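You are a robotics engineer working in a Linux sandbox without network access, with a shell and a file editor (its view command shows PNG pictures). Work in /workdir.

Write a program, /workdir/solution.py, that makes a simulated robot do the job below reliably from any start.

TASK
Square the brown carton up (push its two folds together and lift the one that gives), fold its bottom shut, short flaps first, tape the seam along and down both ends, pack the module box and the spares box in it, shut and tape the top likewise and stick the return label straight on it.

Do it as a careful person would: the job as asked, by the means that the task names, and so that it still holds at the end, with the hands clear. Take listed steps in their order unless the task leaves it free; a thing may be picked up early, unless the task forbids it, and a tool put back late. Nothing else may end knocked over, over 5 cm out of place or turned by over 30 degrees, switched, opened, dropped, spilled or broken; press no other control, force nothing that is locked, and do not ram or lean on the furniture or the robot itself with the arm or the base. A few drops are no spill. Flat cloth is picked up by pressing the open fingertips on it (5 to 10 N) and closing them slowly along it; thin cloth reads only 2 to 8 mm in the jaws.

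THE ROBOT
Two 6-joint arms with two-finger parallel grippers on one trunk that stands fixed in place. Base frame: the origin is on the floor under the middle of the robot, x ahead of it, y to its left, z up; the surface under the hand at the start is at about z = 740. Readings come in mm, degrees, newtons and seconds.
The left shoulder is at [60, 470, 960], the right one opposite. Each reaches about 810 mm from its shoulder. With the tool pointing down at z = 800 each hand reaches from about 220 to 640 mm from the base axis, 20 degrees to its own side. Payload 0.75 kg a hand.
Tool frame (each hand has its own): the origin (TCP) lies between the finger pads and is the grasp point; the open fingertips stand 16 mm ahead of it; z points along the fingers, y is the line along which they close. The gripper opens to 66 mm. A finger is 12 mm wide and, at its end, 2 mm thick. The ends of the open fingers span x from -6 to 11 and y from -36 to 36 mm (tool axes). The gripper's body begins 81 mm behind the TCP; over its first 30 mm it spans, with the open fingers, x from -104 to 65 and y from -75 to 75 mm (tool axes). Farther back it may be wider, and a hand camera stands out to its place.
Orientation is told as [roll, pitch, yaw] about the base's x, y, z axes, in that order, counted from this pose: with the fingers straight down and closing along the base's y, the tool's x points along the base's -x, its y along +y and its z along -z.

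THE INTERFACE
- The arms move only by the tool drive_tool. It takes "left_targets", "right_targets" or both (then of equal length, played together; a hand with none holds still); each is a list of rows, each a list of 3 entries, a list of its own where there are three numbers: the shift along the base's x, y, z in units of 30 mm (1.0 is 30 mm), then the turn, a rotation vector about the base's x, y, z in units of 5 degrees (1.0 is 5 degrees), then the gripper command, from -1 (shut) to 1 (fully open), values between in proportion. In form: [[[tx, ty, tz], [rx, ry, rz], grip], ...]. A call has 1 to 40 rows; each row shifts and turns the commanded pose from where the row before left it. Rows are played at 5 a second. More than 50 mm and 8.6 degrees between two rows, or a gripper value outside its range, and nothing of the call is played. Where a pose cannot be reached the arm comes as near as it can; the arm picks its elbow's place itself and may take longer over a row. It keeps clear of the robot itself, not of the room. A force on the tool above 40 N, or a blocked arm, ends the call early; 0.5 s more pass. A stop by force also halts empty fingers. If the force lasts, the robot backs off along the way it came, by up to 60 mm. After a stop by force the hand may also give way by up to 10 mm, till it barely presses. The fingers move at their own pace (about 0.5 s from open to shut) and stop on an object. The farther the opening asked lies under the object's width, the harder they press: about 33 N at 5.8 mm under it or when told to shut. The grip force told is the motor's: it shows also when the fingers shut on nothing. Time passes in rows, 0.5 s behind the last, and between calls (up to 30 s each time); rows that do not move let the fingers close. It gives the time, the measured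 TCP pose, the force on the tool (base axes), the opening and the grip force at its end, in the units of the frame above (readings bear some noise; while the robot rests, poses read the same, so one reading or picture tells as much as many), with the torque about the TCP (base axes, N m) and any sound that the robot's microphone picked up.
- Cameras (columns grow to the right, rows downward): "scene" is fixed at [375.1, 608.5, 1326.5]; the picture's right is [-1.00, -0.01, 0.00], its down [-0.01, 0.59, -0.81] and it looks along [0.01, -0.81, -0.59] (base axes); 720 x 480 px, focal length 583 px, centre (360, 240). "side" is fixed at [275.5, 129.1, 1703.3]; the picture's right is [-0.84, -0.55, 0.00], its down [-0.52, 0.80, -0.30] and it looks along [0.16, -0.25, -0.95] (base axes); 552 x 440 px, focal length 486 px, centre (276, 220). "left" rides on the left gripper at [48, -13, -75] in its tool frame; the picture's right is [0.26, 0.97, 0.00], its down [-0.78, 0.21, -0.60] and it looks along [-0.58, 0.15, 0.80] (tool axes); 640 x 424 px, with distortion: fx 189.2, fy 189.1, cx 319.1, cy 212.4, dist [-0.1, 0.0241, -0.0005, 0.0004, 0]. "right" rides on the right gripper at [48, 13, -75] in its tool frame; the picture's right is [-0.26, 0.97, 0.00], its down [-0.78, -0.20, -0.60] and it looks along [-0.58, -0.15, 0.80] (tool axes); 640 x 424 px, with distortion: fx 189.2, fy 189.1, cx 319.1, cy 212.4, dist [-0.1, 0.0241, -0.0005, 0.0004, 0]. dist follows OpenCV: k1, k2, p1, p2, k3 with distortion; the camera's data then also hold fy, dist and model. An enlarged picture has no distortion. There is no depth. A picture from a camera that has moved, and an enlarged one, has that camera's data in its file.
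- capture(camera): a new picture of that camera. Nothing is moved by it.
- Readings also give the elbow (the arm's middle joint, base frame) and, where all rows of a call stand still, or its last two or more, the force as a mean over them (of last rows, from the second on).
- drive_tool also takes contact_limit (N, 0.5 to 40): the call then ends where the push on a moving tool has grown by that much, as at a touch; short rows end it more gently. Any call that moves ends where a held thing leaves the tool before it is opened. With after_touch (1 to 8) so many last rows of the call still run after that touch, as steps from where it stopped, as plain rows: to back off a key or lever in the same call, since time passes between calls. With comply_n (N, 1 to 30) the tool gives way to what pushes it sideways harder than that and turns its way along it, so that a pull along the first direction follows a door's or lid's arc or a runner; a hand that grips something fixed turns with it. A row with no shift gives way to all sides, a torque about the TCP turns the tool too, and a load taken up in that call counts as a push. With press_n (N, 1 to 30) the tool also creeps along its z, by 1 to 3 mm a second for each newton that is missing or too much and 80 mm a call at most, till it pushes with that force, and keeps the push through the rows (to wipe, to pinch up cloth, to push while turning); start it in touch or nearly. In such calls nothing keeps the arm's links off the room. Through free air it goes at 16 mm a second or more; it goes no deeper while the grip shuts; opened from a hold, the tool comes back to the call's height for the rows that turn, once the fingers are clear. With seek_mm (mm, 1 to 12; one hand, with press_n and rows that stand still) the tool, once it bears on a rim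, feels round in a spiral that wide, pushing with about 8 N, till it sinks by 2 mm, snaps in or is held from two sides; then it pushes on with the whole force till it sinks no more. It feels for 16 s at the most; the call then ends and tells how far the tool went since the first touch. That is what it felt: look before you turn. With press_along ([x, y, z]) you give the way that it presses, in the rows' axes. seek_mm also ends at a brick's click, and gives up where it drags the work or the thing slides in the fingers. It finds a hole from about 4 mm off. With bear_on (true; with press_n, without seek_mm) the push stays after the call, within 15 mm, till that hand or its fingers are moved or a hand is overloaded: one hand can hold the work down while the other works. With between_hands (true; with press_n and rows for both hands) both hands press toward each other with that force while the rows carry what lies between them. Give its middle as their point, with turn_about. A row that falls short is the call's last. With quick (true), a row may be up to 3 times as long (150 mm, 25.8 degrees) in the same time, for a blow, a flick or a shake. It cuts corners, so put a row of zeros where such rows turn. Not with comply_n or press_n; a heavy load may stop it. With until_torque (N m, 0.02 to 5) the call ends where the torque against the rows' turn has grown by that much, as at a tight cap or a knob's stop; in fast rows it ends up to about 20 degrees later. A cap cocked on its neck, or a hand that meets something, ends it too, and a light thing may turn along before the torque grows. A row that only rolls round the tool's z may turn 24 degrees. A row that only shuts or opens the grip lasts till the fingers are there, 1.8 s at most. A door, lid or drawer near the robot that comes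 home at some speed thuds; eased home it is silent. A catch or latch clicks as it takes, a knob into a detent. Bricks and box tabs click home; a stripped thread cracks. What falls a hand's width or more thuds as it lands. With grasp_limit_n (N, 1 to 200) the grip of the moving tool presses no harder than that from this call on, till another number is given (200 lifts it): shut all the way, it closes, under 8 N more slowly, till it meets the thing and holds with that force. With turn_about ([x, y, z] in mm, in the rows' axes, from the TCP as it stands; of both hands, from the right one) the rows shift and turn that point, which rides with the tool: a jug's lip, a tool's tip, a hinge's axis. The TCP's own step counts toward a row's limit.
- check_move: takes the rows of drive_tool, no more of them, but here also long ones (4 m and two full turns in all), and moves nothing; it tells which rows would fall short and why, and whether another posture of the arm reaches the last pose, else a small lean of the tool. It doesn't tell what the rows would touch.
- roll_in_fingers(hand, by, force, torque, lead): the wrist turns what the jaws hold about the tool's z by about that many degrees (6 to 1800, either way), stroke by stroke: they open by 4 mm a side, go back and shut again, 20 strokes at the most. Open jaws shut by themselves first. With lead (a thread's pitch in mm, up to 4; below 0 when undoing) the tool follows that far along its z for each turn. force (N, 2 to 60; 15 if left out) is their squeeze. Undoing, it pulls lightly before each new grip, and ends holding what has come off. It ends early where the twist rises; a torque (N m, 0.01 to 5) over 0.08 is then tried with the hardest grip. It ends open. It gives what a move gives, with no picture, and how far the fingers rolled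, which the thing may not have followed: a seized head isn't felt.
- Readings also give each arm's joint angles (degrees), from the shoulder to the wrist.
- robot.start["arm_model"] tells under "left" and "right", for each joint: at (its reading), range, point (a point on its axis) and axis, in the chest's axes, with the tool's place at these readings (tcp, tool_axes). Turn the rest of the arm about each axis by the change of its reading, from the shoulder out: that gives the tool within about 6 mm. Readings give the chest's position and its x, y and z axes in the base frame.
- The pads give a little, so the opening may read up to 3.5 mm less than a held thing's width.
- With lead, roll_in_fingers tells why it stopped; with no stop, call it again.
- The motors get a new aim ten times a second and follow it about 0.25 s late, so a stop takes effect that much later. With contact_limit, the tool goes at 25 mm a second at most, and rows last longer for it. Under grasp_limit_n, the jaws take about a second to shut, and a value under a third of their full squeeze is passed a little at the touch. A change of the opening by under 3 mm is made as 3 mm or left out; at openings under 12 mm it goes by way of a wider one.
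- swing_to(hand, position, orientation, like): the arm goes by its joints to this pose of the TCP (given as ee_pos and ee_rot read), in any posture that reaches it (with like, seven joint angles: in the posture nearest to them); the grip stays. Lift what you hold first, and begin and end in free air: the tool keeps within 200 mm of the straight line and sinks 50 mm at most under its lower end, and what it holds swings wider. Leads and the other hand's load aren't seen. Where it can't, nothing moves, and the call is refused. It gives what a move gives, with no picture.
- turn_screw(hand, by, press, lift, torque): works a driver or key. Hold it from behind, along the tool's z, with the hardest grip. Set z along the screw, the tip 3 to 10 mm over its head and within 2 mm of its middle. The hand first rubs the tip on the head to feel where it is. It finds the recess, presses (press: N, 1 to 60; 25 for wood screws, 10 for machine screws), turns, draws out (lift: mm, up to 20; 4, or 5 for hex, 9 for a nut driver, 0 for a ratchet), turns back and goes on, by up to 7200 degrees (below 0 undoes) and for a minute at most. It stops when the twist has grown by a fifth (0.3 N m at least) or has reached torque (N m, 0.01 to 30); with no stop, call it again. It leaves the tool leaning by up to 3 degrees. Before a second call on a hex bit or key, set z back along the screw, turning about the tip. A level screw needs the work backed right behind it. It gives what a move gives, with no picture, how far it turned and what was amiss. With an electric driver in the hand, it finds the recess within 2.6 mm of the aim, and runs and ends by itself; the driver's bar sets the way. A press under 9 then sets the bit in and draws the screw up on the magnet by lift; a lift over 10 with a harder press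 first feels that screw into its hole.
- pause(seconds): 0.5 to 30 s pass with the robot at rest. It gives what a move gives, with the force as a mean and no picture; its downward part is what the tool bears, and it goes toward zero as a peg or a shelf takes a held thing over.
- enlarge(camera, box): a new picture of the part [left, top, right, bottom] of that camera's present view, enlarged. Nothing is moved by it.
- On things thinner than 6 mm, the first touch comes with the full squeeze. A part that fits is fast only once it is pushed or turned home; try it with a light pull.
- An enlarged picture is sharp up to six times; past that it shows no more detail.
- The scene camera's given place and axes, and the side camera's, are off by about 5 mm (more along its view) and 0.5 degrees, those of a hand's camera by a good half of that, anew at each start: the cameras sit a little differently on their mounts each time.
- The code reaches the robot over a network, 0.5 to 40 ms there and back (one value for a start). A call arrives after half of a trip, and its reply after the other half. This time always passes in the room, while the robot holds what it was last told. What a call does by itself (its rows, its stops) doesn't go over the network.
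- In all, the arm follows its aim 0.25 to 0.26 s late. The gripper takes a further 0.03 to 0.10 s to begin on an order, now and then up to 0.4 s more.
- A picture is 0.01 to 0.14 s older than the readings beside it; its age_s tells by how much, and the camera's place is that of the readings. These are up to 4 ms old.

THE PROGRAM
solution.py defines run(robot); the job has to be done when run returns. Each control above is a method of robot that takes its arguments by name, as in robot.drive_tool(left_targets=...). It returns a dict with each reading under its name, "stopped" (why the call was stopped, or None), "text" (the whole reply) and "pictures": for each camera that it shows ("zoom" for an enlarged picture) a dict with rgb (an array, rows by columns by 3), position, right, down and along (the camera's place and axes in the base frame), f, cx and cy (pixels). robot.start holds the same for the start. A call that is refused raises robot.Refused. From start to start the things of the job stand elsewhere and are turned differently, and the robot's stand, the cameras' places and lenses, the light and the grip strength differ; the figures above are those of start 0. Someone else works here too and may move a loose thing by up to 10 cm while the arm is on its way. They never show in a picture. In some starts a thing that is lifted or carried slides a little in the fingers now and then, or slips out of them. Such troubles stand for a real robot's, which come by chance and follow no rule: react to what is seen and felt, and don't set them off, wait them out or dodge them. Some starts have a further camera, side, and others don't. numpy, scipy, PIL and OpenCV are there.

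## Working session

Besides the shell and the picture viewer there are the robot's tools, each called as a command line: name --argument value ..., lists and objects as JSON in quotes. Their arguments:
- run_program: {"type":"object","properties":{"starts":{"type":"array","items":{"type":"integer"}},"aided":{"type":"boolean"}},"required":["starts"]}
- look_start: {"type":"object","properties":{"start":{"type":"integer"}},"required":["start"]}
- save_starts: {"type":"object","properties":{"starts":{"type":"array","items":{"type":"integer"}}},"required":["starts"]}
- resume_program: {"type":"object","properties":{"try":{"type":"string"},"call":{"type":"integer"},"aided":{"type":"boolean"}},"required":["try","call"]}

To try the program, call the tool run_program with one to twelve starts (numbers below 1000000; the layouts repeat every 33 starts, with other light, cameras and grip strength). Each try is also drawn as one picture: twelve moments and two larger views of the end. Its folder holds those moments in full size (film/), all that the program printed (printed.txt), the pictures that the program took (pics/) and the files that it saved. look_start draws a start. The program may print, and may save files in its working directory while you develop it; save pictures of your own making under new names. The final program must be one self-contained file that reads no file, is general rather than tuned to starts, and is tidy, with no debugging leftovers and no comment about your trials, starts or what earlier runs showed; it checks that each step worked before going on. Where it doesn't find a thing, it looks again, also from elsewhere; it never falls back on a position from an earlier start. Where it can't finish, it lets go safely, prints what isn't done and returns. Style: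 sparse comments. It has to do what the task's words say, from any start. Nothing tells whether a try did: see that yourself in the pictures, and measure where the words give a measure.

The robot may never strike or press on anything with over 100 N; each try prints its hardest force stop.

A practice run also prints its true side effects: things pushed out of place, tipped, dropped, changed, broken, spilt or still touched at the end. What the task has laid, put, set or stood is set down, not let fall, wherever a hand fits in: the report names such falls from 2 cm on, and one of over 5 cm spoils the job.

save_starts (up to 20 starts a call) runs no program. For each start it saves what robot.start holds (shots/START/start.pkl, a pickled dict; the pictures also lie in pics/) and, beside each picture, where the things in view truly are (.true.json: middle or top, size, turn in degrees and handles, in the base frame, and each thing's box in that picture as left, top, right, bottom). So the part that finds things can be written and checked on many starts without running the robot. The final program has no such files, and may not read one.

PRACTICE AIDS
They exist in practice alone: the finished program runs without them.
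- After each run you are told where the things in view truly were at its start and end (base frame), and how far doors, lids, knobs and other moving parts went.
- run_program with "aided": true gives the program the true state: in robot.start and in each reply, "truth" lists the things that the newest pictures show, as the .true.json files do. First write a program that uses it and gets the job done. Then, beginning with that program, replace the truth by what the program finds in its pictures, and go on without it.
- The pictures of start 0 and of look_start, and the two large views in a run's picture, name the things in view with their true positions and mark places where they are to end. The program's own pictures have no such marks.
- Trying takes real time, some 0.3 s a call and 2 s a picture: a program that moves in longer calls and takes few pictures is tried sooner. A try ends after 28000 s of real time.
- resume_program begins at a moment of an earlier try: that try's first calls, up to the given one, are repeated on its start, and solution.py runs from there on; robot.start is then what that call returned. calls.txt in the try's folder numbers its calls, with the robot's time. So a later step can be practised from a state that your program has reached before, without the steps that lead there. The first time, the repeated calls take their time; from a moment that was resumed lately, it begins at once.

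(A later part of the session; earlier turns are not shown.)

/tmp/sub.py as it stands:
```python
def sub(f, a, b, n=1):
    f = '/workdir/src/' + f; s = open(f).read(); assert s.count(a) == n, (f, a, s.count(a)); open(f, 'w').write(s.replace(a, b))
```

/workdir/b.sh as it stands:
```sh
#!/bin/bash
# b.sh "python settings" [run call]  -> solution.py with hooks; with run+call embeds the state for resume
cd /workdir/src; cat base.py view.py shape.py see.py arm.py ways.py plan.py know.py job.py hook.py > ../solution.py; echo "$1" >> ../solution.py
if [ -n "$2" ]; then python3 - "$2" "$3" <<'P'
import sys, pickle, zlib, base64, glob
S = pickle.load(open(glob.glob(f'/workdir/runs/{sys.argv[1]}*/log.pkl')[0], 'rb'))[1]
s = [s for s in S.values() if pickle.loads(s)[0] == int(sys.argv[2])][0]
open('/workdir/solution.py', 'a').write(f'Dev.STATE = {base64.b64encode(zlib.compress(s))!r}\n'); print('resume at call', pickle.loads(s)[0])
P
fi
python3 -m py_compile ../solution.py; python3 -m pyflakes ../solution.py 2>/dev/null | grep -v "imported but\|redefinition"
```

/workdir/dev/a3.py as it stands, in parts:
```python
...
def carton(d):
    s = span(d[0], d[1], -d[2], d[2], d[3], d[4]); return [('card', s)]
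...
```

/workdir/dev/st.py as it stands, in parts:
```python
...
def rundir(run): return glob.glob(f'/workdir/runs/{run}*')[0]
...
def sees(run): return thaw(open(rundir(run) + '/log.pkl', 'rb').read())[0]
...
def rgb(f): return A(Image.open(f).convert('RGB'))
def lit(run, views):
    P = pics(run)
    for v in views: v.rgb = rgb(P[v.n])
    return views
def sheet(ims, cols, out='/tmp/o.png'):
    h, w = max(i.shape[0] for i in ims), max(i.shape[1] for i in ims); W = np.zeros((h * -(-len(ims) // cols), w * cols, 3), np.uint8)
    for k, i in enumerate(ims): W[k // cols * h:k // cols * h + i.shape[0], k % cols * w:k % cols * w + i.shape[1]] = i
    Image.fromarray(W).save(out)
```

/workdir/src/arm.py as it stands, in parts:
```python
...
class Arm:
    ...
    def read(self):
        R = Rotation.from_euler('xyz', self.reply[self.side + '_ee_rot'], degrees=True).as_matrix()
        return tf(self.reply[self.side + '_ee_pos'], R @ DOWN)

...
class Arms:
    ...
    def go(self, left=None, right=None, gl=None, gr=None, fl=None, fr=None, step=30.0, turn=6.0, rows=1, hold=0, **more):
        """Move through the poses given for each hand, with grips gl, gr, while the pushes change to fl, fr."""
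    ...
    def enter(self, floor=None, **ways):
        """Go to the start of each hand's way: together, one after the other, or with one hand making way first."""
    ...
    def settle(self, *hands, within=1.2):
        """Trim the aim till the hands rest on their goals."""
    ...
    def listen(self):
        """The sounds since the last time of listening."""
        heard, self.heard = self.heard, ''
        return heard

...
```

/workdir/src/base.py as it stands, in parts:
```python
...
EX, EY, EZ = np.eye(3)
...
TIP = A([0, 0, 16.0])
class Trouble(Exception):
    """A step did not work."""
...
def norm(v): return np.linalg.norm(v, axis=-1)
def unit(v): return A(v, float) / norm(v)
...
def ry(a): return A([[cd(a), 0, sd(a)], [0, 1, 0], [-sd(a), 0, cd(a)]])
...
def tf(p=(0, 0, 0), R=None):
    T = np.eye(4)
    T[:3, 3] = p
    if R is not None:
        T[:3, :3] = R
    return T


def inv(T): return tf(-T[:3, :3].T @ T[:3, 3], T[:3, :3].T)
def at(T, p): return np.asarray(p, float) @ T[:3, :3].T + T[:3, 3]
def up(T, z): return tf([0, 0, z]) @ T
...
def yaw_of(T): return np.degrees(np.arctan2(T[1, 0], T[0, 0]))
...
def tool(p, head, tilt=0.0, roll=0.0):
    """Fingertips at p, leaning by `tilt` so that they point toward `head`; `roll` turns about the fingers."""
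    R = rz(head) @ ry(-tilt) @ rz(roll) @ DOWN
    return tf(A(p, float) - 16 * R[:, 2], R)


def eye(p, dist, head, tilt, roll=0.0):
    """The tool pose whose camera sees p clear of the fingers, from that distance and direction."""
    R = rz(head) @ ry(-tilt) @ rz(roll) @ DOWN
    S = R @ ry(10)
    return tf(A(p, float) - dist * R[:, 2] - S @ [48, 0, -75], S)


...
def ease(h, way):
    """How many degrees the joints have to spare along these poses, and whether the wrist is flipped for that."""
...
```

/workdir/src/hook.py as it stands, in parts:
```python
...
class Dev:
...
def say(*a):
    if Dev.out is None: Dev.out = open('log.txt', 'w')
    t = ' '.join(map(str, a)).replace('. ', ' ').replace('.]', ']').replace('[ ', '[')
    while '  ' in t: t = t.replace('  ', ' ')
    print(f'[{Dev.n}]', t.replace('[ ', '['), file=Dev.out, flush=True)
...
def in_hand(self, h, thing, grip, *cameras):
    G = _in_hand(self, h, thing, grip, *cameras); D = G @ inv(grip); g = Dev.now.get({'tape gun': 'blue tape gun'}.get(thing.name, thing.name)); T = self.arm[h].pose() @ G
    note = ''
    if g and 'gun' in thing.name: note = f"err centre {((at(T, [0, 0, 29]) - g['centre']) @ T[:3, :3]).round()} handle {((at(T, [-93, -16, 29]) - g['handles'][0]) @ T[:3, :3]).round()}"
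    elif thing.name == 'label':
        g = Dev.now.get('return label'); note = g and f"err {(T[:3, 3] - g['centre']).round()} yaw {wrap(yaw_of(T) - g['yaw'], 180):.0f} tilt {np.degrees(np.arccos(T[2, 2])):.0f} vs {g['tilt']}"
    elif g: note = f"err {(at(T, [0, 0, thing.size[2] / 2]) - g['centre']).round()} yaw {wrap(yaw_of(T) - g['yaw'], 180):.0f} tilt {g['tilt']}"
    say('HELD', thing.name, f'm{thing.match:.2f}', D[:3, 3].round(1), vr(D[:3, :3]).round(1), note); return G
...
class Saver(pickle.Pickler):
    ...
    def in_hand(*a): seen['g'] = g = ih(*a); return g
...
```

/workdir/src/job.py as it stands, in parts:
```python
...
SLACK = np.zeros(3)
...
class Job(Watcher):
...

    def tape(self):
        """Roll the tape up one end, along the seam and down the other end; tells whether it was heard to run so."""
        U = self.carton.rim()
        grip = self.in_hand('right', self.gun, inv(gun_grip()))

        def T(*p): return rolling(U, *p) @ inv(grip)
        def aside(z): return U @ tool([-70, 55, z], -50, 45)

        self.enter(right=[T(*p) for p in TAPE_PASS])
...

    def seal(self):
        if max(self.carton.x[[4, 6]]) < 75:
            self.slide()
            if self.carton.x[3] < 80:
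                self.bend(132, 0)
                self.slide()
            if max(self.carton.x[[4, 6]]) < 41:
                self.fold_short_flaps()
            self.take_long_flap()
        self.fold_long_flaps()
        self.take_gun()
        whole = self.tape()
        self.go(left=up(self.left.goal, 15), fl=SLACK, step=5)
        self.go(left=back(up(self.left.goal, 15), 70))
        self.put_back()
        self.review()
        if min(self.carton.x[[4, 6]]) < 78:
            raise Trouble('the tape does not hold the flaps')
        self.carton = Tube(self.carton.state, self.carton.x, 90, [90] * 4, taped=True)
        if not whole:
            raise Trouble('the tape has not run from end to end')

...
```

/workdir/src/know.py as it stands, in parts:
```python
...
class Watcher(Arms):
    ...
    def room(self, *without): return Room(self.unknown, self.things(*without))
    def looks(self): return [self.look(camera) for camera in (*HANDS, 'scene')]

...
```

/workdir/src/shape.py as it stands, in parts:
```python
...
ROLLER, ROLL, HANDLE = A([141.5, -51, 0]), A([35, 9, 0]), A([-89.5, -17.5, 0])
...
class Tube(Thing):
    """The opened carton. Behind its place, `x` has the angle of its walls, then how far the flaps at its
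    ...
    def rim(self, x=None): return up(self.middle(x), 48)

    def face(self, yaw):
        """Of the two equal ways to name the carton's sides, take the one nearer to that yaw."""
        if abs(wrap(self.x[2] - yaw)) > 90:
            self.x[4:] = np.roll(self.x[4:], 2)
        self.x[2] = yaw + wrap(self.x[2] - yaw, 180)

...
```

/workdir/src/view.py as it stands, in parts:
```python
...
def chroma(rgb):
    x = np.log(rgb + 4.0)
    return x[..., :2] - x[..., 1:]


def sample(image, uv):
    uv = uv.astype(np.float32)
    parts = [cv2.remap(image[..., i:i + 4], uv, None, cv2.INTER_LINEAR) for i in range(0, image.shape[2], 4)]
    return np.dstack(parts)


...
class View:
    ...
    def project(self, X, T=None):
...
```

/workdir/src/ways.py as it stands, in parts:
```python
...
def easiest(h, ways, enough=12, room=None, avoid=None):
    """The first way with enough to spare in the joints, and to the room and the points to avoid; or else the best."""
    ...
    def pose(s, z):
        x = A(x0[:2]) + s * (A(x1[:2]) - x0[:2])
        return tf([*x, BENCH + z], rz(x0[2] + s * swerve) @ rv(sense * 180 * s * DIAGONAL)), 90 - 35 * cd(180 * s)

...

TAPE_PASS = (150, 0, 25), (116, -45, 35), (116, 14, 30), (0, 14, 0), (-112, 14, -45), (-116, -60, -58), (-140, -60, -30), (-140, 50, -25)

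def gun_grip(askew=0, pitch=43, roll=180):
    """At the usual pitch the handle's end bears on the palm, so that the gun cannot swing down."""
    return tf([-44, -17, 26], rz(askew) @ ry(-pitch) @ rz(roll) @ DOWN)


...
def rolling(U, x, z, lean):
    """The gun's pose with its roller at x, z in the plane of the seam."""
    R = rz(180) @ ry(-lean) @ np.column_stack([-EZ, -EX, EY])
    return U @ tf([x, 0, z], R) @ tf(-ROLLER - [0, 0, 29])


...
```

```bash
cd /workdir; grep "CASE\|HELD" runs/135_start77/log.txt | cut -c1-150; W=150 ./L 135_start77 190 225 | grep -v hop | sed 's/ w2[0-9.]*//'
```

```text
[189] HELD tape gun m0.79 [3.1 0 -0 ] [0.7 -8.6 0.3] err centre [-3 -1 -1] handle [-3 -0 -2]
[195] HELD tape gun m0.79 [0.1 0.5 -1.9] [0.3 -0.4 -0.1] err centre [1 -1 5] handle [2 -1 4]
[205] CASE 6 35 0 -37 ['', 'rip', '', 'rip', '', '', '']
[209] HELD tape gun m0.78 [1.6 -0.7 0.3] [1.4 -0.2 -0.7] err centre [1 -0 5] handle [1 0 6]
[220] CASE 9 35 0 -37 ['', 'rip', 'rip', '', 'rip', '', '']
[224] HELD tape gun m0.78 [1.3 -0 3.4] [-0.2 1.1 -1.4] err centre [2 -0 3] handle [3 1 4]
[234] CASE 6 42 0 -37 ['', 'rip', 'rip', '', 'rip', '', '']
[238] HELD tape gun m0.75 [1.5 0.7 0.2] [0.5 0.1 0.4] err centre [1 -1 5] handle [2 -1 4]
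[247] CASE 6 35 4 -37 ['snap', 'rip', '', 'rip', 'rip', '', '']
[251] HELD tape gun m0.78 [1.1 0.4 0.7] [0.5 -0 0.5] err centre [1 -1 5] handle [2 -1 4]
[261] CASE 6 35 -4 -37 ['', 'rip', '', 'rip', '', '', '']
[265] HELD tape gun m0.71 [1.5 -0.3 1.9] [-0.1 -0 -0.5] err centre [2 -1 4] handle [2 -2 5]
[276] CASE 3 35 0 -37 ['', '', '', '', '', '', '']
[280] HELD tape gun m0.74 [0.8 0.2 0.8] [0.1 0.3 0.1] err centre [1 -1 4] handle [3 -2 4]
[288] CASE 6 35 0 -37 ['', 'rip', '', 'rip', '', '', '']
[292] HELD tape gun m0.71 [1 -0.3 0.7] [0.3 0.2 0.1] err centre [1 -1 5] handle [2 -1 4]
[303] CASE 12 35 0 -37 ['', 'rip', '', '', '', '', 'snap']
[190] try_wa:2256 r [497 -487 937] e[-63 -151 -115] 51d F[-10 1 -6]
[191] try_wa:2256 r [559 -337 1053] e[-1 -1 0] 1d F[2 1 -2]
[192] try_wa:2260 r [558 -337 1052] e[-1 -1 0] 1d F[2 0 0]
[195] HELD tape gun m0.79 [0.1 0.5 -1.9] [0.3 0.4 0.1] err centre [1 -1 5] handle [2 -1 4]
[196] try_wa:2262 r [562 -342 992] e[-2 -3 -1] 1d F[1 0 -1]
[197] try_wa:2262 r [564 -341 993] e[0 -2 -1] F[-14 1 -5]
[198] try_wa:2262 r [564 -338 994] e[1 1 1] F[-13 0 -5]
[199] try_wa:2262 r [553 -328 989] e[1 -2 -5] 1d F[18 -2 -5]
[200] try_wa:2263 l [340 -122 916] e[11 8 3] 1d F[-4 14 18] o | r [547 -322 992] e[-5 5 -2] 2d F[13 -3 -6] heard: rip
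[201] try_wa:2264 r [547 -319 1001] e[-4 8 -3] 2d F[6 -3 -11]
[202] try_wa:2264 r [547 -319 1013] e[-5 8 -2] 2d F[6 -2 -12] heard: rip
[203] try_wa:2264 r [547 -318 1023] e[-5 9 -4] 2d F[6 -2 -11]
[204] try_wa:2265 l [339 -123 916] e[10 7 3] 1d F[0 8 18] o | r [545 -318 1059] e[2 1 -4] 1d F[5 -1 -9]
[205] try_wa:2266 r [576 -349 1081] e[1 0 1] F[-16 1 -9]
[205] CASE 6 35 0 -37 ['', 'rip', '', 'rip', '', '', '']
[206] try_wa:2260 r [560 -336 1046] e[0 0 -5] 1d F[18 0 -1]
[209] HELD tape gun m0.78 [1.6 0.7 0.3] [1.4 0.2 0.7] err centre [1 0 5] handle [1 0 6]
[210] try_wa:2262 r [564 -340 994] e[0 -2 -1] F[-3 0 -2]
[211] try_wa:2262 r [564 -336 996] e[0 2 1] 1d F[12 -2 -3]
[212] try_wa:2262 r [565 -337 994] e[0 1 -1] F[14 -1 -3]
[213] try_wa:2262 r [564 -338 993] e[0 0 -2] F[8 -1 -7]
[214] try_wa:2262 r [554 -327 991] e[2 -1 -4] 1d F[18 -2 -4]
[215] try_wa:2263 l [339 -123 916] e[10 7 3] 1d F[-4 4 21] o | r [547 -320 994] e[-5 6 -1] 2d F[19 -4 -6] heard: rip
[216] try_wa:2264 r [547 -319 1003] e[-5 7 -3] 2d F[7 -5 -9] heard: rip
[217] try_wa:2264 r [546 -318 1015] e[-6 8 -2] 3d F[8 -4 -12]
[218] try_wa:2264 r [546 -317 1025] e[-6 9 -3] 3d F[7 -3 -10] heard: rip
[219] try_wa:2265 l [338 -124 916] e[9 6 3] 1d F[3 -3 20] o | r [546 -317 1063] e[2 1 -1] 1d F[2 0 -9]
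[220] try_wa:2266 r [576 -349 1083] e[1 -1 1] F[-16 2 -10]
[220] CASE 9 35 0 -37 ['', 'rip', 'rip', '', 'rip', '', '']
[221] try_wa:2260 r [563 -334 1049] e[3 0 -4] 1d F[19 -2 -2]
[224] HELD tape gun m0.78 [1.3 0 3.4] [0.2 1.1 -1.4] err centre [2 0 3] handle [3 1 4]
[225] try_wa:2262 r [575 -352 981] e[-1 -1 0] 1d F[-14 3 -6]
```

```bash
cd /workdir; for r in 133_start72 133_start77 131_start57 127_start34; do grep "tape:18[0-9]*.*heard.*snap" runs/$r/log.txt | sed 's/ r \[.*heard//' | tr '\n' ' '; echo; done; cat > /tmp/a.py <<'E'
exec(open('/workdir/dev/st.py').read())
ims=[]
for run in ('133_start72','133_start77','131_start57','133_start60'):
    E=[e for e in sees(run) if e['thing'].name=='carton' and getattr(e['thing'],'state','')=='upright'][-1]
    V=lit(run,E['views']); t=E['thing']; t.x=E['got']; U=t.rim()
    for x,s in ((-104,1),(104,-1)):
        g=np.dstack(np.meshgrid([x],np.arange(-80,80,.5)*-s,np.arange(15,-105,-.5),indexing='ij')); G=at(U,np.stack(np.broadcast_arrays(x,(np.arange(-80,80,.5)*-s)[None],np.arange(15,-105,-.5)[:,None]),-1))
        v=max(V,key=lambda v: unit(v.pose()[:3,3]-G[120,160])@U[:3,0]*np.sign(x))
        ims.append(np.clip(sample(v.rgb.astype(np.float32),v.project(G))*1.6,0,255).astype(np.uint8))
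sheet(ims,4)
E
python3 /tmp/a.py
```

```text
[245] tape:1852: snap [545] tape:1848: rip, snap, rip [547] tape:1852: snap 
[204] tape:1838: snap, rip [215] tape:1852: snap [306] tape:1852: snap [597] tape:1838: snap, rip [606] tape:1848: rip, snap, rip [608] tape:1852: snap [687] tape:1838: snap, rip [696] tape:1848: rip, snap, rip [698] tape:1852: snap 
[323] tape:1804: snap, rip [334] tape:1818: snap [425] tape:1818: snap [716] tape:1804: snap, rip [727] tape:1818: snap [816] tape:1814: snap, rip [818] tape:1818: snap 
```

View /tmp/o.png

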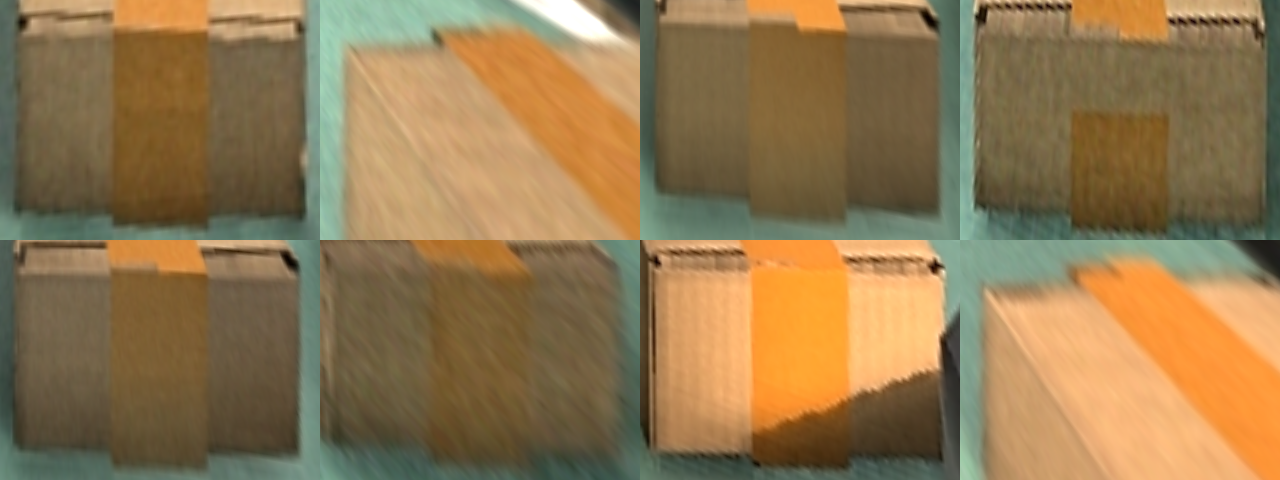

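```bash
cd /workdir; cat > /tmp/a.py <<'E'
exec(open('/workdir/dev/st.py').read())
for st in ([380,-170,-46],[430,-170,-46],[415,-90,-46],[380,-122,-46],[430,-90,-46],[360,-140,-40],[400,-150,-54]):
    out=[]
    for state_ in ('inverted','upright'):
        U=Tube(state_,st,90,[90]*4).rim()
        for sw in (0,-10):
            g=inv(gun_grip())@tf(R=ry(sw))
            out.append([round(ease('right',[rolling(U,*p)@inv(g) for p in (*TAPE_PASS[:5],(-116,-50,l),(-140,-50,l),(-140,50,-25))])[0]) for l in (-58,-62,-66)])
        T=eye(at(U,[104,0,-20]),300,st[2]+180,50); out.append(round(ease('right',[T])[0]))
    print(st,out)
E
python3 /tmp/a.py
```

```text
[380, -170, -46] [[31, 31, 30], [21, 21, 21], -99, [24, 24, 11], [-9, -9, -9], -99]
[430, -170, -46] [[31, 31, 31], [21, 21, 21], -99, [25, 25, 11], [-14, -14, -14], -99]
[415, -90, -46] [[20, 16, 11], [25, 25, 22], -99, [15, 11, 6], [5, 5, 4], -99]
[380, -122, -46] [[27, 24, 20], [23, 23, 23], -99, [22, 18, 11], [-4, -4, -4], -99]
[430, -90, -46] [[20, 16, 12], [26, 25, 22], -99, [15, 11, 6], [5, 5, 4], -99]
[360, -140, -40] [[31, 31, 31], [21, 21, 21], -99, [24, 24, 11], [-7, -7, -7], -99]
[400, -150, -54] [[23, 18, 14], [23, 23, 23], -99, [17, 13, 8], [-9, -9, -9], 11]
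```

```bash
cd /workdir; cat >> src/see.py <<'E'


def tape_shows(views, U, end):
    """Whether the middle of that end wall is yellower than its sides, just below the rim; None if no view shows it."""
    P = at(U, np.dstack(np.broadcast_arrays(104 * end, np.r_[-56:-40:4, -8:8:2, 44:60:4], np.arange(-26, -11, 2)[:, None])))
    for v in sorted(views, key=lambda v: unit(P[0, 8] - v.pose()[:3, 3]) @ U[:3, 0] * end):
        seen = sample(v.rgb * v.camera.gain, np.clip(v.project(P), -9, 9999))
        if unit(v.pose()[:3, 3] - P[0, 8]) @ U[:3, 0] * end > 0.3 and (chroma(seen).sum(-1) > 0.1).mean() > 0.95:
            yellow = chroma(seen)[..., 1]
            return yellow[:, 4:12].mean(1).min() - np.median(np.delete(yellow, np.s_[4:12], 1))
E
cat > /tmp/a.py <<'E'
exec(open('/workdir/dev/st.py').read())
for run in sorted(r.split('/')[-1] for r in glob.glob('runs/13[13]_*')+glob.glob('runs/126_*')):
    out=[]; L=open(rundir(run)+'/log.txt').read()
    import re
    marks=[int(n) for n in re.findall(r'\[(\d+)\] MARK tape',L)]; E=sees(run)
    for m in marks:
        before=[e for e in E if e['n']<m and e['thing'].name=='carton'][-1]
        c=[e for e in E if e['n']>m+20 and e['thing'].name=='carton']
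        if not c: continue
        r=[]
        for e in (before,c[0]):
            t=e['thing']; t.x=e['got']; V=lit(run,e['views']); t.face(-46)
            r.append([None if (s:=tape_shows(V,t.rim(),end)) is None else round(float(s),2) for end in (-1,1)])
        out.append(f'{m}: {r[0][0]} -> {r[1]}')
    print(run,*out,sep=' | ')
E
python3 /tmp/a.py
```

```text
126_start23 | 213: -0.0 -> [0.24, None] | 514: None -> [0.17, None]
126_start26 | 271: -0.0 -> [0.41, None] | 579: -0.02 -> [0.26, None]
126_start29 | 211: None -> [0.75, None] | 514: None -> [0.57, None]
126_start30 | 339: -0.01 -> [0.77, None] | 641: -0.01 -> [0.66, None]
126_start31 | 214: -0.02 -> [0.31, None] | 524: None -> [0.22, None]
126_start32 | 265: None -> [0.23, 0.21] | 562: None -> [0.16, 0.21]
131_start38 | 214: None -> [0.23, 0.23] | 523: None -> [-0.16, None] | 592: 0.01 -> [0.17, None]
131_start39
131_start41 | 219: 0.01 -> [0.03, None] | 614: -0.03 -> [0.73, None]
131_start44 | 191: -0.03 -> [0.65, None] | 277: 0.69 -> [0.7, None] | 360: 0.72 -> [0.65, None]
131_start49 | 237: -0.01 -> [0.32, None] | 543: -0.01 -> [0.18, None]
131_start52 | 223: -0.03 -> [0.75, None] | 533: -0.02 -> [0.52, None]
131_start57 | 307: -0.01 -> [0.52, -0.01] | 398: None -> [0.51, 0.29] | 703: 0.0 -> [0.3, None] | 792: 0.41 -> [0.31, None]
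131_start69 | 269: -0.01 -> [0.46, None] | 572: None -> [0.34, None]
133_start114 | 372: None -> [0.56, None]
133_start51 | 287: None -> [0.46, None] | 693: None -> [0.11, None]
133_start60 | 221: -0.01 -> [0.79, None] | 557: 0.01 -> [0.71, None]
133_start61 | 226: None -> [0.28, None] | 588: None -> [0.03, None]
133_start72 | 218: -0.0 -> [0.54, None] | 521: -0.0 -> [0.43, None]
133_start77 | 188: None -> [0.37, -0.04] | 279: None -> [0.42, 0.38] | 583: None -> [0.19, -0.02] | 673: 0.48 -> [0.18, -0.0]
```

```bash
cd /workdir; cat > /tmp/a.py <<'E'
exec(open('/workdir/dev/st.py').read())
ims=[]
for run,m in (('131_start41',219),('133_start61',588),('133_start51',693),('127_start58',249),('127_start84',658),('131_start57',307)):
    E=[e for e in sees(run) if e['n']>m+20 and e['thing'].name=='carton'][0]
    V=lit(run,E['views']); t=E['thing']; t.x=E['got']; t.face(-46); U=t.rim()
    G=at(U,np.stack(np.broadcast_arrays(-104,(np.arange(-80,80,.8))[None],np.arange(15,-105,-.8)[:,None]),-1))
    for v in V:
        if v.camera.name!='right': ims.append(np.clip(sample(v.rgb*v.camera.gain,v.project(G))*1.4,0,255).astype(np.uint8))
sheet(ims,6)
E
python3 /tmp/a.py
```

```text
(no output)
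```

View /tmp/o.png

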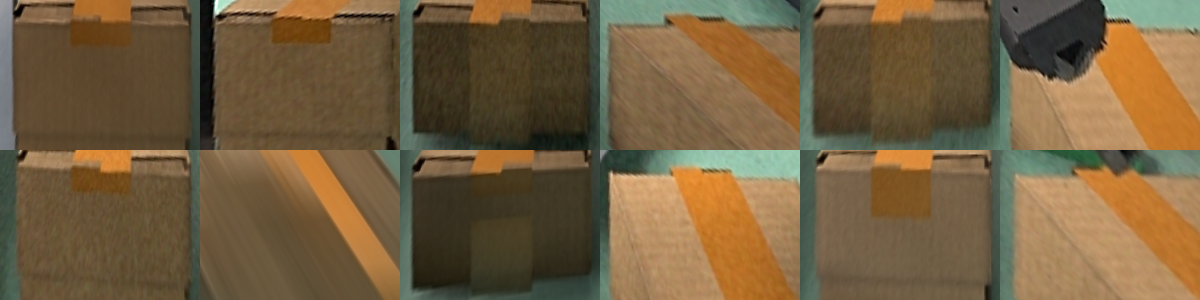

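```bash
cd /workdir/src; PYTHONPATH=/tmp python3 - <<'E'
from sub import sub
s=open('see.py').read(); s=s[:s.index('\n\ndef tape_shows')]
s+='''

def tape_shows(views, U, end):
    """By how much the middle of that end wall differs in colour from its sides, down to 30 mm below the rim."""
    P = at(U, np.dstack(np.broadcast_arrays(104 * end, np.r_[-56:-40:4, -8:8:2, 44:60:4], np.arange(-34, -11, 2)[:, None])))
    contrasts = []
    for v in views:
        seen = sample(v.rgb * v.camera.gain, np.clip(v.project(P), -9, 9999))
        if unit(v.pose()[:3, 3] - P[0, 8]) @ U[:3, 0] * end > 0.3 and (chroma(seen).sum(-1) > 0.1).mean() > 0.95:
            left, a, b, right = np.log(seen.reshape(3, 4, 4, 4, 3).mean((1, 3)) + 4).swapaxes(0, 1)
            contrasts.append(norm(a + b - left - right).min() / 2)
    return max(contrasts, default=None)
'''
open('see.py','w').write(s)
E
cd ..; cat > /tmp/a.py <<'E'
exec(open('/workdir/dev/st.py').read())
import re
pre,post=[],[]
for run in sorted(r.split('/')[-1] for r in glob.glob('runs/13[13]_*')+glob.glob('runs/12[67]_*')):
    out=[]; L=open(rundir(run)+'/log.txt').read()
    marks=[int(n) for n in re.findall(r'\[(\d+)\] MARK tape',L)]; E=sees(run)
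    for m in marks:
        before=[e for e in E if e['n']<m and e['thing'].name=='carton'][-1]
        c=[e for e in E if e['n']>m+20 and e['thing'].name=='carton']
        if not c: continue
        for e,l in ((before,pre),(c[0],post)):
            t=e['thing']; t.x=e['got']; V=lit(run,e['views']); t.face(-46)
            l+=[(round(float(s),2),run[9:],m,end) for end in (-1,1) if (s:=tape_shows(V,t.rim(),end)) is not None]
print(sorted(pre)[::-1][:22], [p[0] for p in sorted(pre)]); print(sorted(post)[:16], len(post))
E
python3 /tmp/a.py
```

```text
[(0.9, '44', 360, -1), (0.89, '44', 277, -1), (0.51, '77', 673, -1), (0.42, '57', 792, -1), (0.15, '60', 557, -1), (0.1, '52', 533, -1), (0.09, '60', 221, -1), (0.08, '57', 703, -1), (0.08, '26', 579, -1), (0.07, '81', 593, -1), (0.07, '34', 303, 1), (0.07, '26', 271, -1), (0.04, '49', 543, -1), (0.04, '31', 214, -1), (0.03, '84', 658, 1), (0.03, '77', 673, 1), (0.03, '38', 214, 1), (0.02, '77', 583, 1), (0.02, '77', 188, 1), (0.02, '52', 223, -1), (0.02, '44', 191, -1), (0.02, '41', 614, -1)] [0.0, 0.0, 0.01, 0.01, 0.01, 0.01, 0.01, 0.01, 0.01, 0.01, 0.01, 0.01, 0.01, 0.02, 0.02, 0.02, 0.02, 0.02, 0.02, 0.02, 0.03, 0.03, 0.03, 0.04, 0.04, 0.07, 0.07, 0.07, 0.08, 0.08, 0.09, 0.1, 0.15, 0.42, 0.51, 0.89, 0.9]
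[(0.0, '57', 307, 1), (0.01, '58', 249, -1), (0.01, '77', 583, 1), (0.02, '77', 188, 1), (0.02, '84', 658, -1), (0.03, '38', 523, -1), (0.03, '77', 673, 1), (0.09, '41', 219, -1), (0.16, '51', 693, -1), (0.18, '38', 592, -1), (0.18, '61', 588, -1), (0.18, '77', 673, -1), (0.18, '81', 593, -1), (0.19, '23', 514, -1), (0.19, '32', 562, -1), (0.19, '36', 789, -1)] 70
```

```bash
cd /workdir/src; PYTHONPATH=/tmp python3 - <<'E'
from sub import sub
sub('see.py','''    """By how much the middle of that end wall differs in colour from its sides, down to 30 mm below the rim."""''','''    """Whether the middle of that end wall differs in colour from its sides, down to 30 mm below the rim; None if unseen."""''')
sub('see.py',"    return max(contrasts, default=None)","    return bool(max(contrasts) > 0.12) if contrasts else None")
s=open('job.py').read()
a,b=s.index('    def tape(self):'),s.index('    def seal(self):')
s=s[:a]+'''    def roll_on_end(self, inward, *poses):
        """Press the roller on an end wall at each pose, harder till tape is heard to run; tells whether it ran unbroken."""
        force, sounds = 8, []
        for T in poses:
            for force in range(force, 13, 2):
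                self.go(right=T, fr=force * inward, fl=-0.7 * force * inward - 16 * EZ, rows=3, step=6, hold=1)
                if 'rip' in self.heard:
                    break
            sounds.append(self.listen())
        return all('rip' in sound and 'snap' not in sound for sound in sounds)

    def tape(self):
        """Roll the tape up one end, along the seam and down the other end; tells whether it was heard to run so."""
        U = self.carton.rim()
        grip = self.in_hand('right', self.gun, inv(gun_grip()))

        def T(*p): return rolling(U, *p) @ inv(grip)
        def aside(z): return U @ tool([-70, 55, z], -50, 45)

        self.enter(right=[T(*p) for p in TAPE_PASS])
        grip = self.in_hand('right', self.gun, grip, 'left', 'scene')
        if self.gun.match < 0.5 and self.attempt < 2:
            raise Trouble('the tape gun has turned in the fingers')
        ex, self.right.point = U[:3, 0], at(grip, ROLLER + [0, 0, 29])
        self.go(right=T(132, -37, 35))
        self.settle('right')
        self.listen()
        self.go(right=T(115, -37, 35), step=5)
        near = self.roll_on_end(-ex, T(115, -37, 37), T(115, -4, 37))
        self.go(right=T(114, 22, 30), fr=SLACK, fl=-14 * EZ, step=4)
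        self.go(right=[T(92, 22, 22), T(90, 12, 20)], step=6)
        self.go(fr=-7 * EZ, rows=3, hold=1)
        self.go(right=T(25, 12, 10), fr=-2 * ex - 7 * EZ, step=8, hold=1)
        self.go(left=up(self.left.goal, 30), fl=SLACK, step=10)
        self.go(left=aside(35), gl=0)
        self.go(left=aside(3.5), step=8)
        self.go(fl=-16 * EZ, rows=3, hold=1)
        self.go(right=[T(-50, 12, -20), T(-90, 12, -44)], step=8, hold=1)
        self.go(right=[T(-112, 15, -50), T(-124, 3, -55), T(-124, -14, -58)], fr=SLACK, fl=-3 * ex - 16 * EZ, step=5, hold=1)
        along = self.listen()
        far = self.roll_on_end(ex, T(-115, -14, -62), T(-115, -45, -62))
        self.go(right=T(-140, -45, -58), fr=SLACK, step=8)
        self.right.point = TIP
        self.go(right=[T(-140, 50, -25), T(0, 70, 0)], step=20)
        return near and far and 'rip' in along and 'snap' not in along

    def ends_taped(self):
        """Look at each end wall; None stands for one that is not to be seen."""
        U = self.carton.rim()
        sights = ([eye(at(U, [104, 0, -20]), far, yaw_of(U) + aside, 45)] for aside in (145, 135, 125) for far in (300, 260))
        self.enter(right=easiest('right', sights, 12, self.room()))
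        views = self.looks()
        return [tape_shows(views, U, end) for end in (1, -1)]

'''+s[b:]
open('job.py','w').write(s)
sub('job.py','''        self.carton = Tube(self.carton.state, self.carton.x, 90, [90] * 4, taped=True)
        if not whole:
            raise Trouble('the tape has not run from end to end')''','''        again, self.carton = self.carton.taped, Tube(self.carton.state, self.carton.x, 90, [90] * 4, taped=True)
        seen = self.ends_taped()
        if not (whole and (False not in seen or self.attempt > 2) or again and all(seen)):
            raise Trouble('the tape has not run from end to end')''')
sub('ways.py',"(-116, -60, -58), (-140, -60, -30)","(-116, -55, -62), (-140, -60, -30)")
E
cat shape.py | sed -n '/^class Tube/,/^class Held/p'; cat >> hook.py <<'E'
_ends = Job.ends_taped
def ends_taped(self):
    r = _ends(self); say('ENDS', r); return r
Job.ends_taped = ends_taped
def rest_of_seal(job):
    f, g = job.fold_long_flaps, job.take_gun
    def once(): del job.fold_long_flaps, job.take_gun
    job.fold_long_flaps, job.take_gun = (lambda: None), once
    Dev.instead = None; job.seal()
E
grep -n "step = lambda" hook.py
```

```text
class Tube(Thing):
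    """The opened carton. Behind its place, `x` has the angle of its walls, then how far the flaps at its
    free end are folded in: those at -y, +x, +y and -x."""

    def __init__(self, state, x, square=90.0, flaps=(0, 0, 0, 0), taped=False):
        self.name, self.state, self.taped, self.period = 'carton', state, taped, 180
        self.x = A([*x[:3], square, *flaps], float)
        self.sigma = A([15, 15, 8, 0 if state == 'upright' or taped else 6] + [0 if state == 'lying' or taped else 10] * 4, float)
        self.kinds = np.zeros(72, int)
        size = A([207, 240 if state == 'lying' else 147])
        self.stencil, self.level = [(SURFACES['card'][0], border(0, size - 20)), (SURFACES['card'][1], border(0, size + 50))], 10.0

    def middle(self, x=None):
        x = self.x if x is None else x
        if self.state == 'lying':
            return place(x) @ tf([70 * cd(x[3]), 0, 3.5 + 70 * sd(x[3])], rx(90))
        return up(place(x), 120 if self.state == 'inverted' else 51.5)

    def rim(self, x=None): return up(self.middle(x), 48)

    def face(self, yaw):
        """Of the two equal ways to name the carton's sides, take the one nearer to that yaw."""
        if abs(wrap(self.x[2] - yaw)) > 90:
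            self.x[4:] = np.roll(self.x[4:], 2)
        self.x[2] = yaw + wrap(self.x[2] - yaw, 180)

    def faces(self, x):
        corners = A([[u * 100 + v * 70 * cd(x[3]), v * 70 * sd(x[3]), 0] for u, v in ((-1, -1), (1, -1), (1, 1), (-1, 1))])
        out, M = [], self.middle(x)
        for i, (p, q) in enumerate(zip(corners, np.roll(corners, -1, 0))):
            u, length, high = unit(q - p), norm(q - p), 44.5 if i % 2 else 48
            wall = M @ tf((p + q) / 2 + 1.75 * np.cross(u, EZ), np.column_stack([u, np.cross(EZ, u), EZ]))
            out.append(at(wall, block(0, [length + 2, 3.5, 2 * high])))
            for s, a in ((1, x[4 + i]), (-1, 90 if self.state == 'upright' else 0)):
                out.append(at(wall @ tf([0, 0, s * high], rx(-s * a)), block([0, 0, s * (119 - high) / 2], [length - 4, 3.5, 119 - high])))
        return np.concatenate(out)


def variants(carton):
    """The states that the carton may have got into."""
    x, state = carton.x[:3], carton.state
    if state in ('flat', 'lying'):
        return [flat_carton(x), *(Tube('lying', x, a) for a in (20, 50, 85)), Tube('inverted', x, 85)]
    if carton.taped:
        return [Tube('upright', x)] if state == 'inverted' else []
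    return [Tube(state, x, 88, flaps * 2) for flaps in ((-25, 0), (0, 50), (55, 85), (90, 90))] + [
        Tube(state, x, 88, (a, 85, 70 - a, 85)) for a in (10, 60)] + [Tube(state, x, 60)] * (state == 'inverted')


class Held(Thing):
137:            if i == Dev.first and Dev.instead: step = lambda: Dev.instead(job)
```

```bash
cd /workdir/src; PYTHONPATH=/tmp python3 - <<'E'
from sub import sub
sub('job.py','''        again, self.carton = self.carton.taped, Tube(self.carton.state, self.carton.x, 90, [90] * 4, taped=True)
        seen = self.ends_taped()
        if not (whole and (False not in seen or self.attempt > 2) or again and all(seen)):''','''        self.carton = Tube(self.carton.state, self.carton.x, 90, [90] * 4, taped=True)
        seen = self.ends_taped()
        if not (whole and False not in seen or self.attempt > 2 and (whole or all(seen))):''')
sub('hook.py','''    f, g = job.fold_long_flaps, job.take_gun
    def once(): del job.fold_long_flaps, job.take_gun
    job.fold_long_flaps, job.take_gun = (lambda: None), once
    Dev.instead = None; job.seal()''','''    def once(): del job.fold_long_flaps, job.take_gun
    if not job.attempt: job.fold_long_flaps, job.take_gun = (lambda: None), once
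    job.seal()''')
E
cd ..; ./b.sh "Dev.tries = 1; Dev.last=8; Dev.instead=rest_of_seal" 133_start77 583
```

```text
resume at call 583
```

resume_program --try "runs/133_start77" --call 583 --aided true

```text
start 77: the program ran to its end; ended at 1133 s after 49 calls; force stops 0; side effects: none; picture: runs/136_start77/film.png
truly, at the start (base frame, mm): brown carton middle [365.0, -53.0, 742.0], turned -112.0 degrees; module box middle [317.0, 171.0, 755.0], turned -43.0 degrees; brown carton inside top [326.0, -37.0, 813.0], turned -112.0 degrees; spares box middle [332.0, 355.0, 756.0], turned -7.0 degrees; return label middle [472.0, 250.0, 815.0], turned -82.0 degrees; brown carton left wall middle [376.0, -25.0, 748.0], turned to 2.0 degrees (shut 90.0, open 0.0); brown carton back wall middle [313.0, -182.0, 751.0], turned to 178.0 degrees (shut 90.0, open 0.0); brown carton left bottom flap middle [302.0, 5.0, 748.0], turned to 0.0 degrees (shut 90.0, open 0.0); brown carton front bottom flap middle [287.0, -21.0, 742.0], turned to 0.0 degrees (shut 90.0, open 0.0); brown carton left top flap middle [451.0, -55.0, 748.0], turned to 0.0 degrees (shut 90.0, open 0.0); brown carton front top flap middle [443.0, -84.0, 742.0], turned to 0.0 degrees (shut 90.0, open 0.0); brown carton back bottom flap middle [235.0, -151.0, 751.0], turned to 0.0 degrees (shut 90.0, open 0.0); label feeder middle [505.0, 255.0, 777.0], turned -82.0 degrees; guide pin middle [390.0, 460.0, 753.0], turned -87.0 degrees; brown carton back top flap middle [391.0, -214.0, 751.0], turned to 0.0 degrees (shut 90.0, open 0.0); guide pin middle [450.0, 460.0, 753.0], turned -95.0 degrees
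truly, at the end (base frame, mm): brown carton middle [426.0, -123.0, 790.0], turned -45.0 degrees; module box middle [371.0, -175.0, 762.0], turned -46.0 degrees; spares box middle [371.0, -171.0, 793.0], turned -46.0 degrees; return label middle [472.0, 250.0, 815.0], turned -82.0 degrees; brown carton left top flap middle [326.0, -126.0, 834.0], turned to 90.0 degrees (shut 90.0, open 0.0); brown carton front top flap middle [400.0, -148.0, 838.0], turned to 90.3 degrees (shut 90.0, open 0.0); brown carton back top flap middle [346.0, -196.0, 838.0], turned to 90.3 degrees (shut 90.0, open 0.0); brown carton left wall middle [301.0, -100.0, 790.0], turned to 91.7 degrees (shut 90.0, open 0.0); brown carton right top flap middle [420.0, -218.0, 834.0], turned to 90.0 degrees (shut 90.0, open 0.0); brown carton right wall middle [444.0, -245.0, 790.0], turned to 91.7 degrees (shut 90.0, open 0.0); blue tape gun middle [526.0, -426.0, 769.0], turned -6.0 degrees; brown carton back wall middle [320.0, -221.0, 790.0], turned to 88.3 degrees (shut 90.0, open 0.0); brown carton front bottom flap middle [400.0, -148.0, 742.0], turned to 90.0 degrees (shut 90.0, open 0.0); brown carton back bottom flap middle [346.0, -196.0, 742.0], turned to 90.0 degrees (shut 90.0, open 0.0)
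truly, parts that move: brown carton left wall turns from 90 (shut) to 0 (open) degrees: 2 at the start, 2 to 92.3 on the way, 91.7 at the end; brown carton back wall turns from 90 (shut) to 0 (open) degrees: 178 at the start, 87.7 to 178 on the way, 88.3 at the end; brown carton left bottom flap turns from 90 (shut) to 0 (open) degrees: 0 at the start, 0 to 90 on the way, 89.7 at the end; brown carton front bottom flap turns from 90 (shut) to 0 (open) degrees: 0 at the start, 0 to 90.3 on the way, 90 at the end; brown carton left top flap turns from 90 (shut) to 0 (open) degrees: 0 at the start, 0 to 105.1 on the way, 90 at the end; brown carton front top flap turns from 90 (shut) to 0 (open) degrees: 0 at the start, -56.5 to 90.4 on the way, 90.3 at the end; brown carton back bottom flap turns from 90 (shut) to 0 (open) degrees: 0 at the start, 0 to 90.3 on the way, 90 at the end; brown carton back top flap turns from 90 (shut) to 0 (open) degrees: 0 at the start, -57.1 to 90.4 on the way, 90.3 at the end
[627] 8 the tape has not run from end to end
Not done 8
```

```bash
cd /workdir; W=150 ./L 136_start77 583 665 | grep -v hop | sed 's/ w2[0-9.]*//'
```

```text
[583] STEP 8 shutting and taping its top
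[583] MARK tape
[584] HELD tape gun m0.74 [1.4 0 2.5] [0.7 -11 0.3] err centre [-4 -1 -1] handle [-2 -1 0]
[585] tape:1858 r [513 -489 945] e[-38 -136 -39] 49d F[-9 1 -7]
[586] tape:1858 r [554 -356 984] e[3 -3 0] 1d F[1 1 -2]
[589] HELD tape gun m0.75 [0.1 0.2 -1 ] [0.3 0.1 0.2] err centre [1 -1 5] handle [2 -1 5]
[590] tape:1863 r [555 -362 927] e[0 -5 0] 1d F[-12 2 -2]
[591] tape:1864 r [556 -357 926] e[1 0 0] F[-8 0 -2]
[592] tape:1864 r [553 -357 923] e[-1 0 -3] 1d F[14 -3 -7]
[593] tape:1864 r [555 -357 925] e[0 0 -1] F[7 -2 -8]
[594] tape:1866 r [543 -345 924] e[0 -1 -2] F[16 -2 -7]
[595] roll_o:1844 l [338 -130 847] e[7 4 2] 1d F[-3 6 21] o | r [539 -340 925] e[-7 8 3] 2d F[-5 -2 -1] heard: rip
[596] roll_o:1844 l [338 -130 847] e[8 4 2] 1d F[-3 7 21] o | r [540 -340 952] e[-6 8 -2] 2d F[6 -4 -12] heard: rip
[597] tape:1868 l [338 -130 847] e[7 4 2] 1d F[0 5 20] o | r [537 -336 993] e[2 0 -3] F[15 -1 -4]
[598] tape:1869 r [504 -301 1006] e[3 -1 2] F[13 1 -3]
[599] tape:1870 r [504 -302 1003] e[2 -3 -1] 1d F[9 2 1] heard: rip
[600] tape:1871 r [434 -229 1016] e[-4 3 -2] 1d F[9 2 3] heard: rip, rip, rip
[601] tape:1872 l [331 -134 871] e[1 0 -4] 1d F[1 -1 -6] o
[602] tape:1873 l [363 -86 876] e[3 1 1] 1d F[-9 11 1] w33.0
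[603] tape:1874 l [364 -87 848] e[3 0 5] 1d F[1 0 6] w33.3
[604] tape:1875 l [363 -87 847] e[3 0 4] 1d F[4 -6 22] w32.0
[605] tape:1876 r [243 -23 997] e[-7 7 -4] 3d F[1 -11 -1] heard: rip, rip, rip, rip
[606] tape:1877 l [363 -87 846] e[3 0 3] 2d F[1 -1 22] w32.0 | r [203 22 948] e[-1 3 1] 1d F[1 -10 -2]
[607] roll_o:1844 l [363 -85 846] e[2 1 3] 2d F[-3 2 20] w32.0 | r [210 14 941] e[5 -4 4] 2d F[-2 -10 -2] heard: rip
[608] roll_o:1844 l [363 -85 846] e[2 1 3] 2d F[-3 1 20] w32.0 | r [208 14 912] e[3 -4 6] 2d F[-5 7 2] heard: rip, snap, rip
[609] tape:1880 r [190 32 916] e[-3 2 0] 2d F[0 -3 -8]
[610] tape:1882 r [404 -189 1087] e[3 3 3] 1d F[-7 -4 -9] heard: snap
[611] seal:1905 l [363 -85 852] e[3 2 -6] 1d F[5 -6 -6] w33.0
[612] seal:1906 l [370 -35 919] e[4 3 -3] F[10 -12 -4] w33.0
[613] put_ba:1531 l [403 330 991] e[3 0 1] F[10 -4 1] w33.0 | r [495 -446 851] e[7 -10 40] 11d F[1 1 0]
[614] put_ba:1531 l [402 330 991] e[2 0 1] F[9 -4 0] w33.0 | r [483 -440 811] e[-6 -4 0] 2d F[2 2 1]
[615] set_do:1519 r [485 -440 776] e[-3 -4 4] 1d F[-8 0 2]
[616] set_do:1521 r [483 -440 756] e[-5 -4 1] 1d F[-9 -2 14]
[617] set_do:1524 r [483 -440 756] e[-4 -4 2] 1d F[1 -1 0] w49.9
[618] set_do:1527 r [479 -437 811] e[-8 -1 -3] 2d F[6 2 -6] w49.9
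[619] review:1441 l [313 -64 991] e[-1 -1 2] F[-6 12 -4] w33.0 | r [363 -350 953] e[85 -88 -36] 38d F[1 -1 -6] w49.9
[620] review:1441 l [313 -64 991] e[-1 -1 2] F[-5 11 -2] w33.0 | r [278 -262 992] e[0 0 3] F[1 2 -7] w49.9
[623] SEE carton upright [369 -173 -45 88 92 90 94 90] m0.96 s231 err [-4 -1 0 0 1 0 4 0] z790 up1.000 of [231, 42, 141, 223, 234, 162, 189]
[624] ends_t:1889 r [462 -370 982] e[0 -4 -2] 1d F[-10 1 -3] w49.9
[627] ENDS [True, True]
[627] TROUBLE the tape has not run from end to end <lambda>:2246 rest_of_seal:2304 seal:1914
[630] MARK let_go
[631] let_go:2074 l [314 -63 1038] e[1 1 -3] F[-3 5 -6] w33.0
[632] let_go:2074 r [465 -372 1030] e[2 -2 -2] 1d F[1 1 -6] w49.9
```

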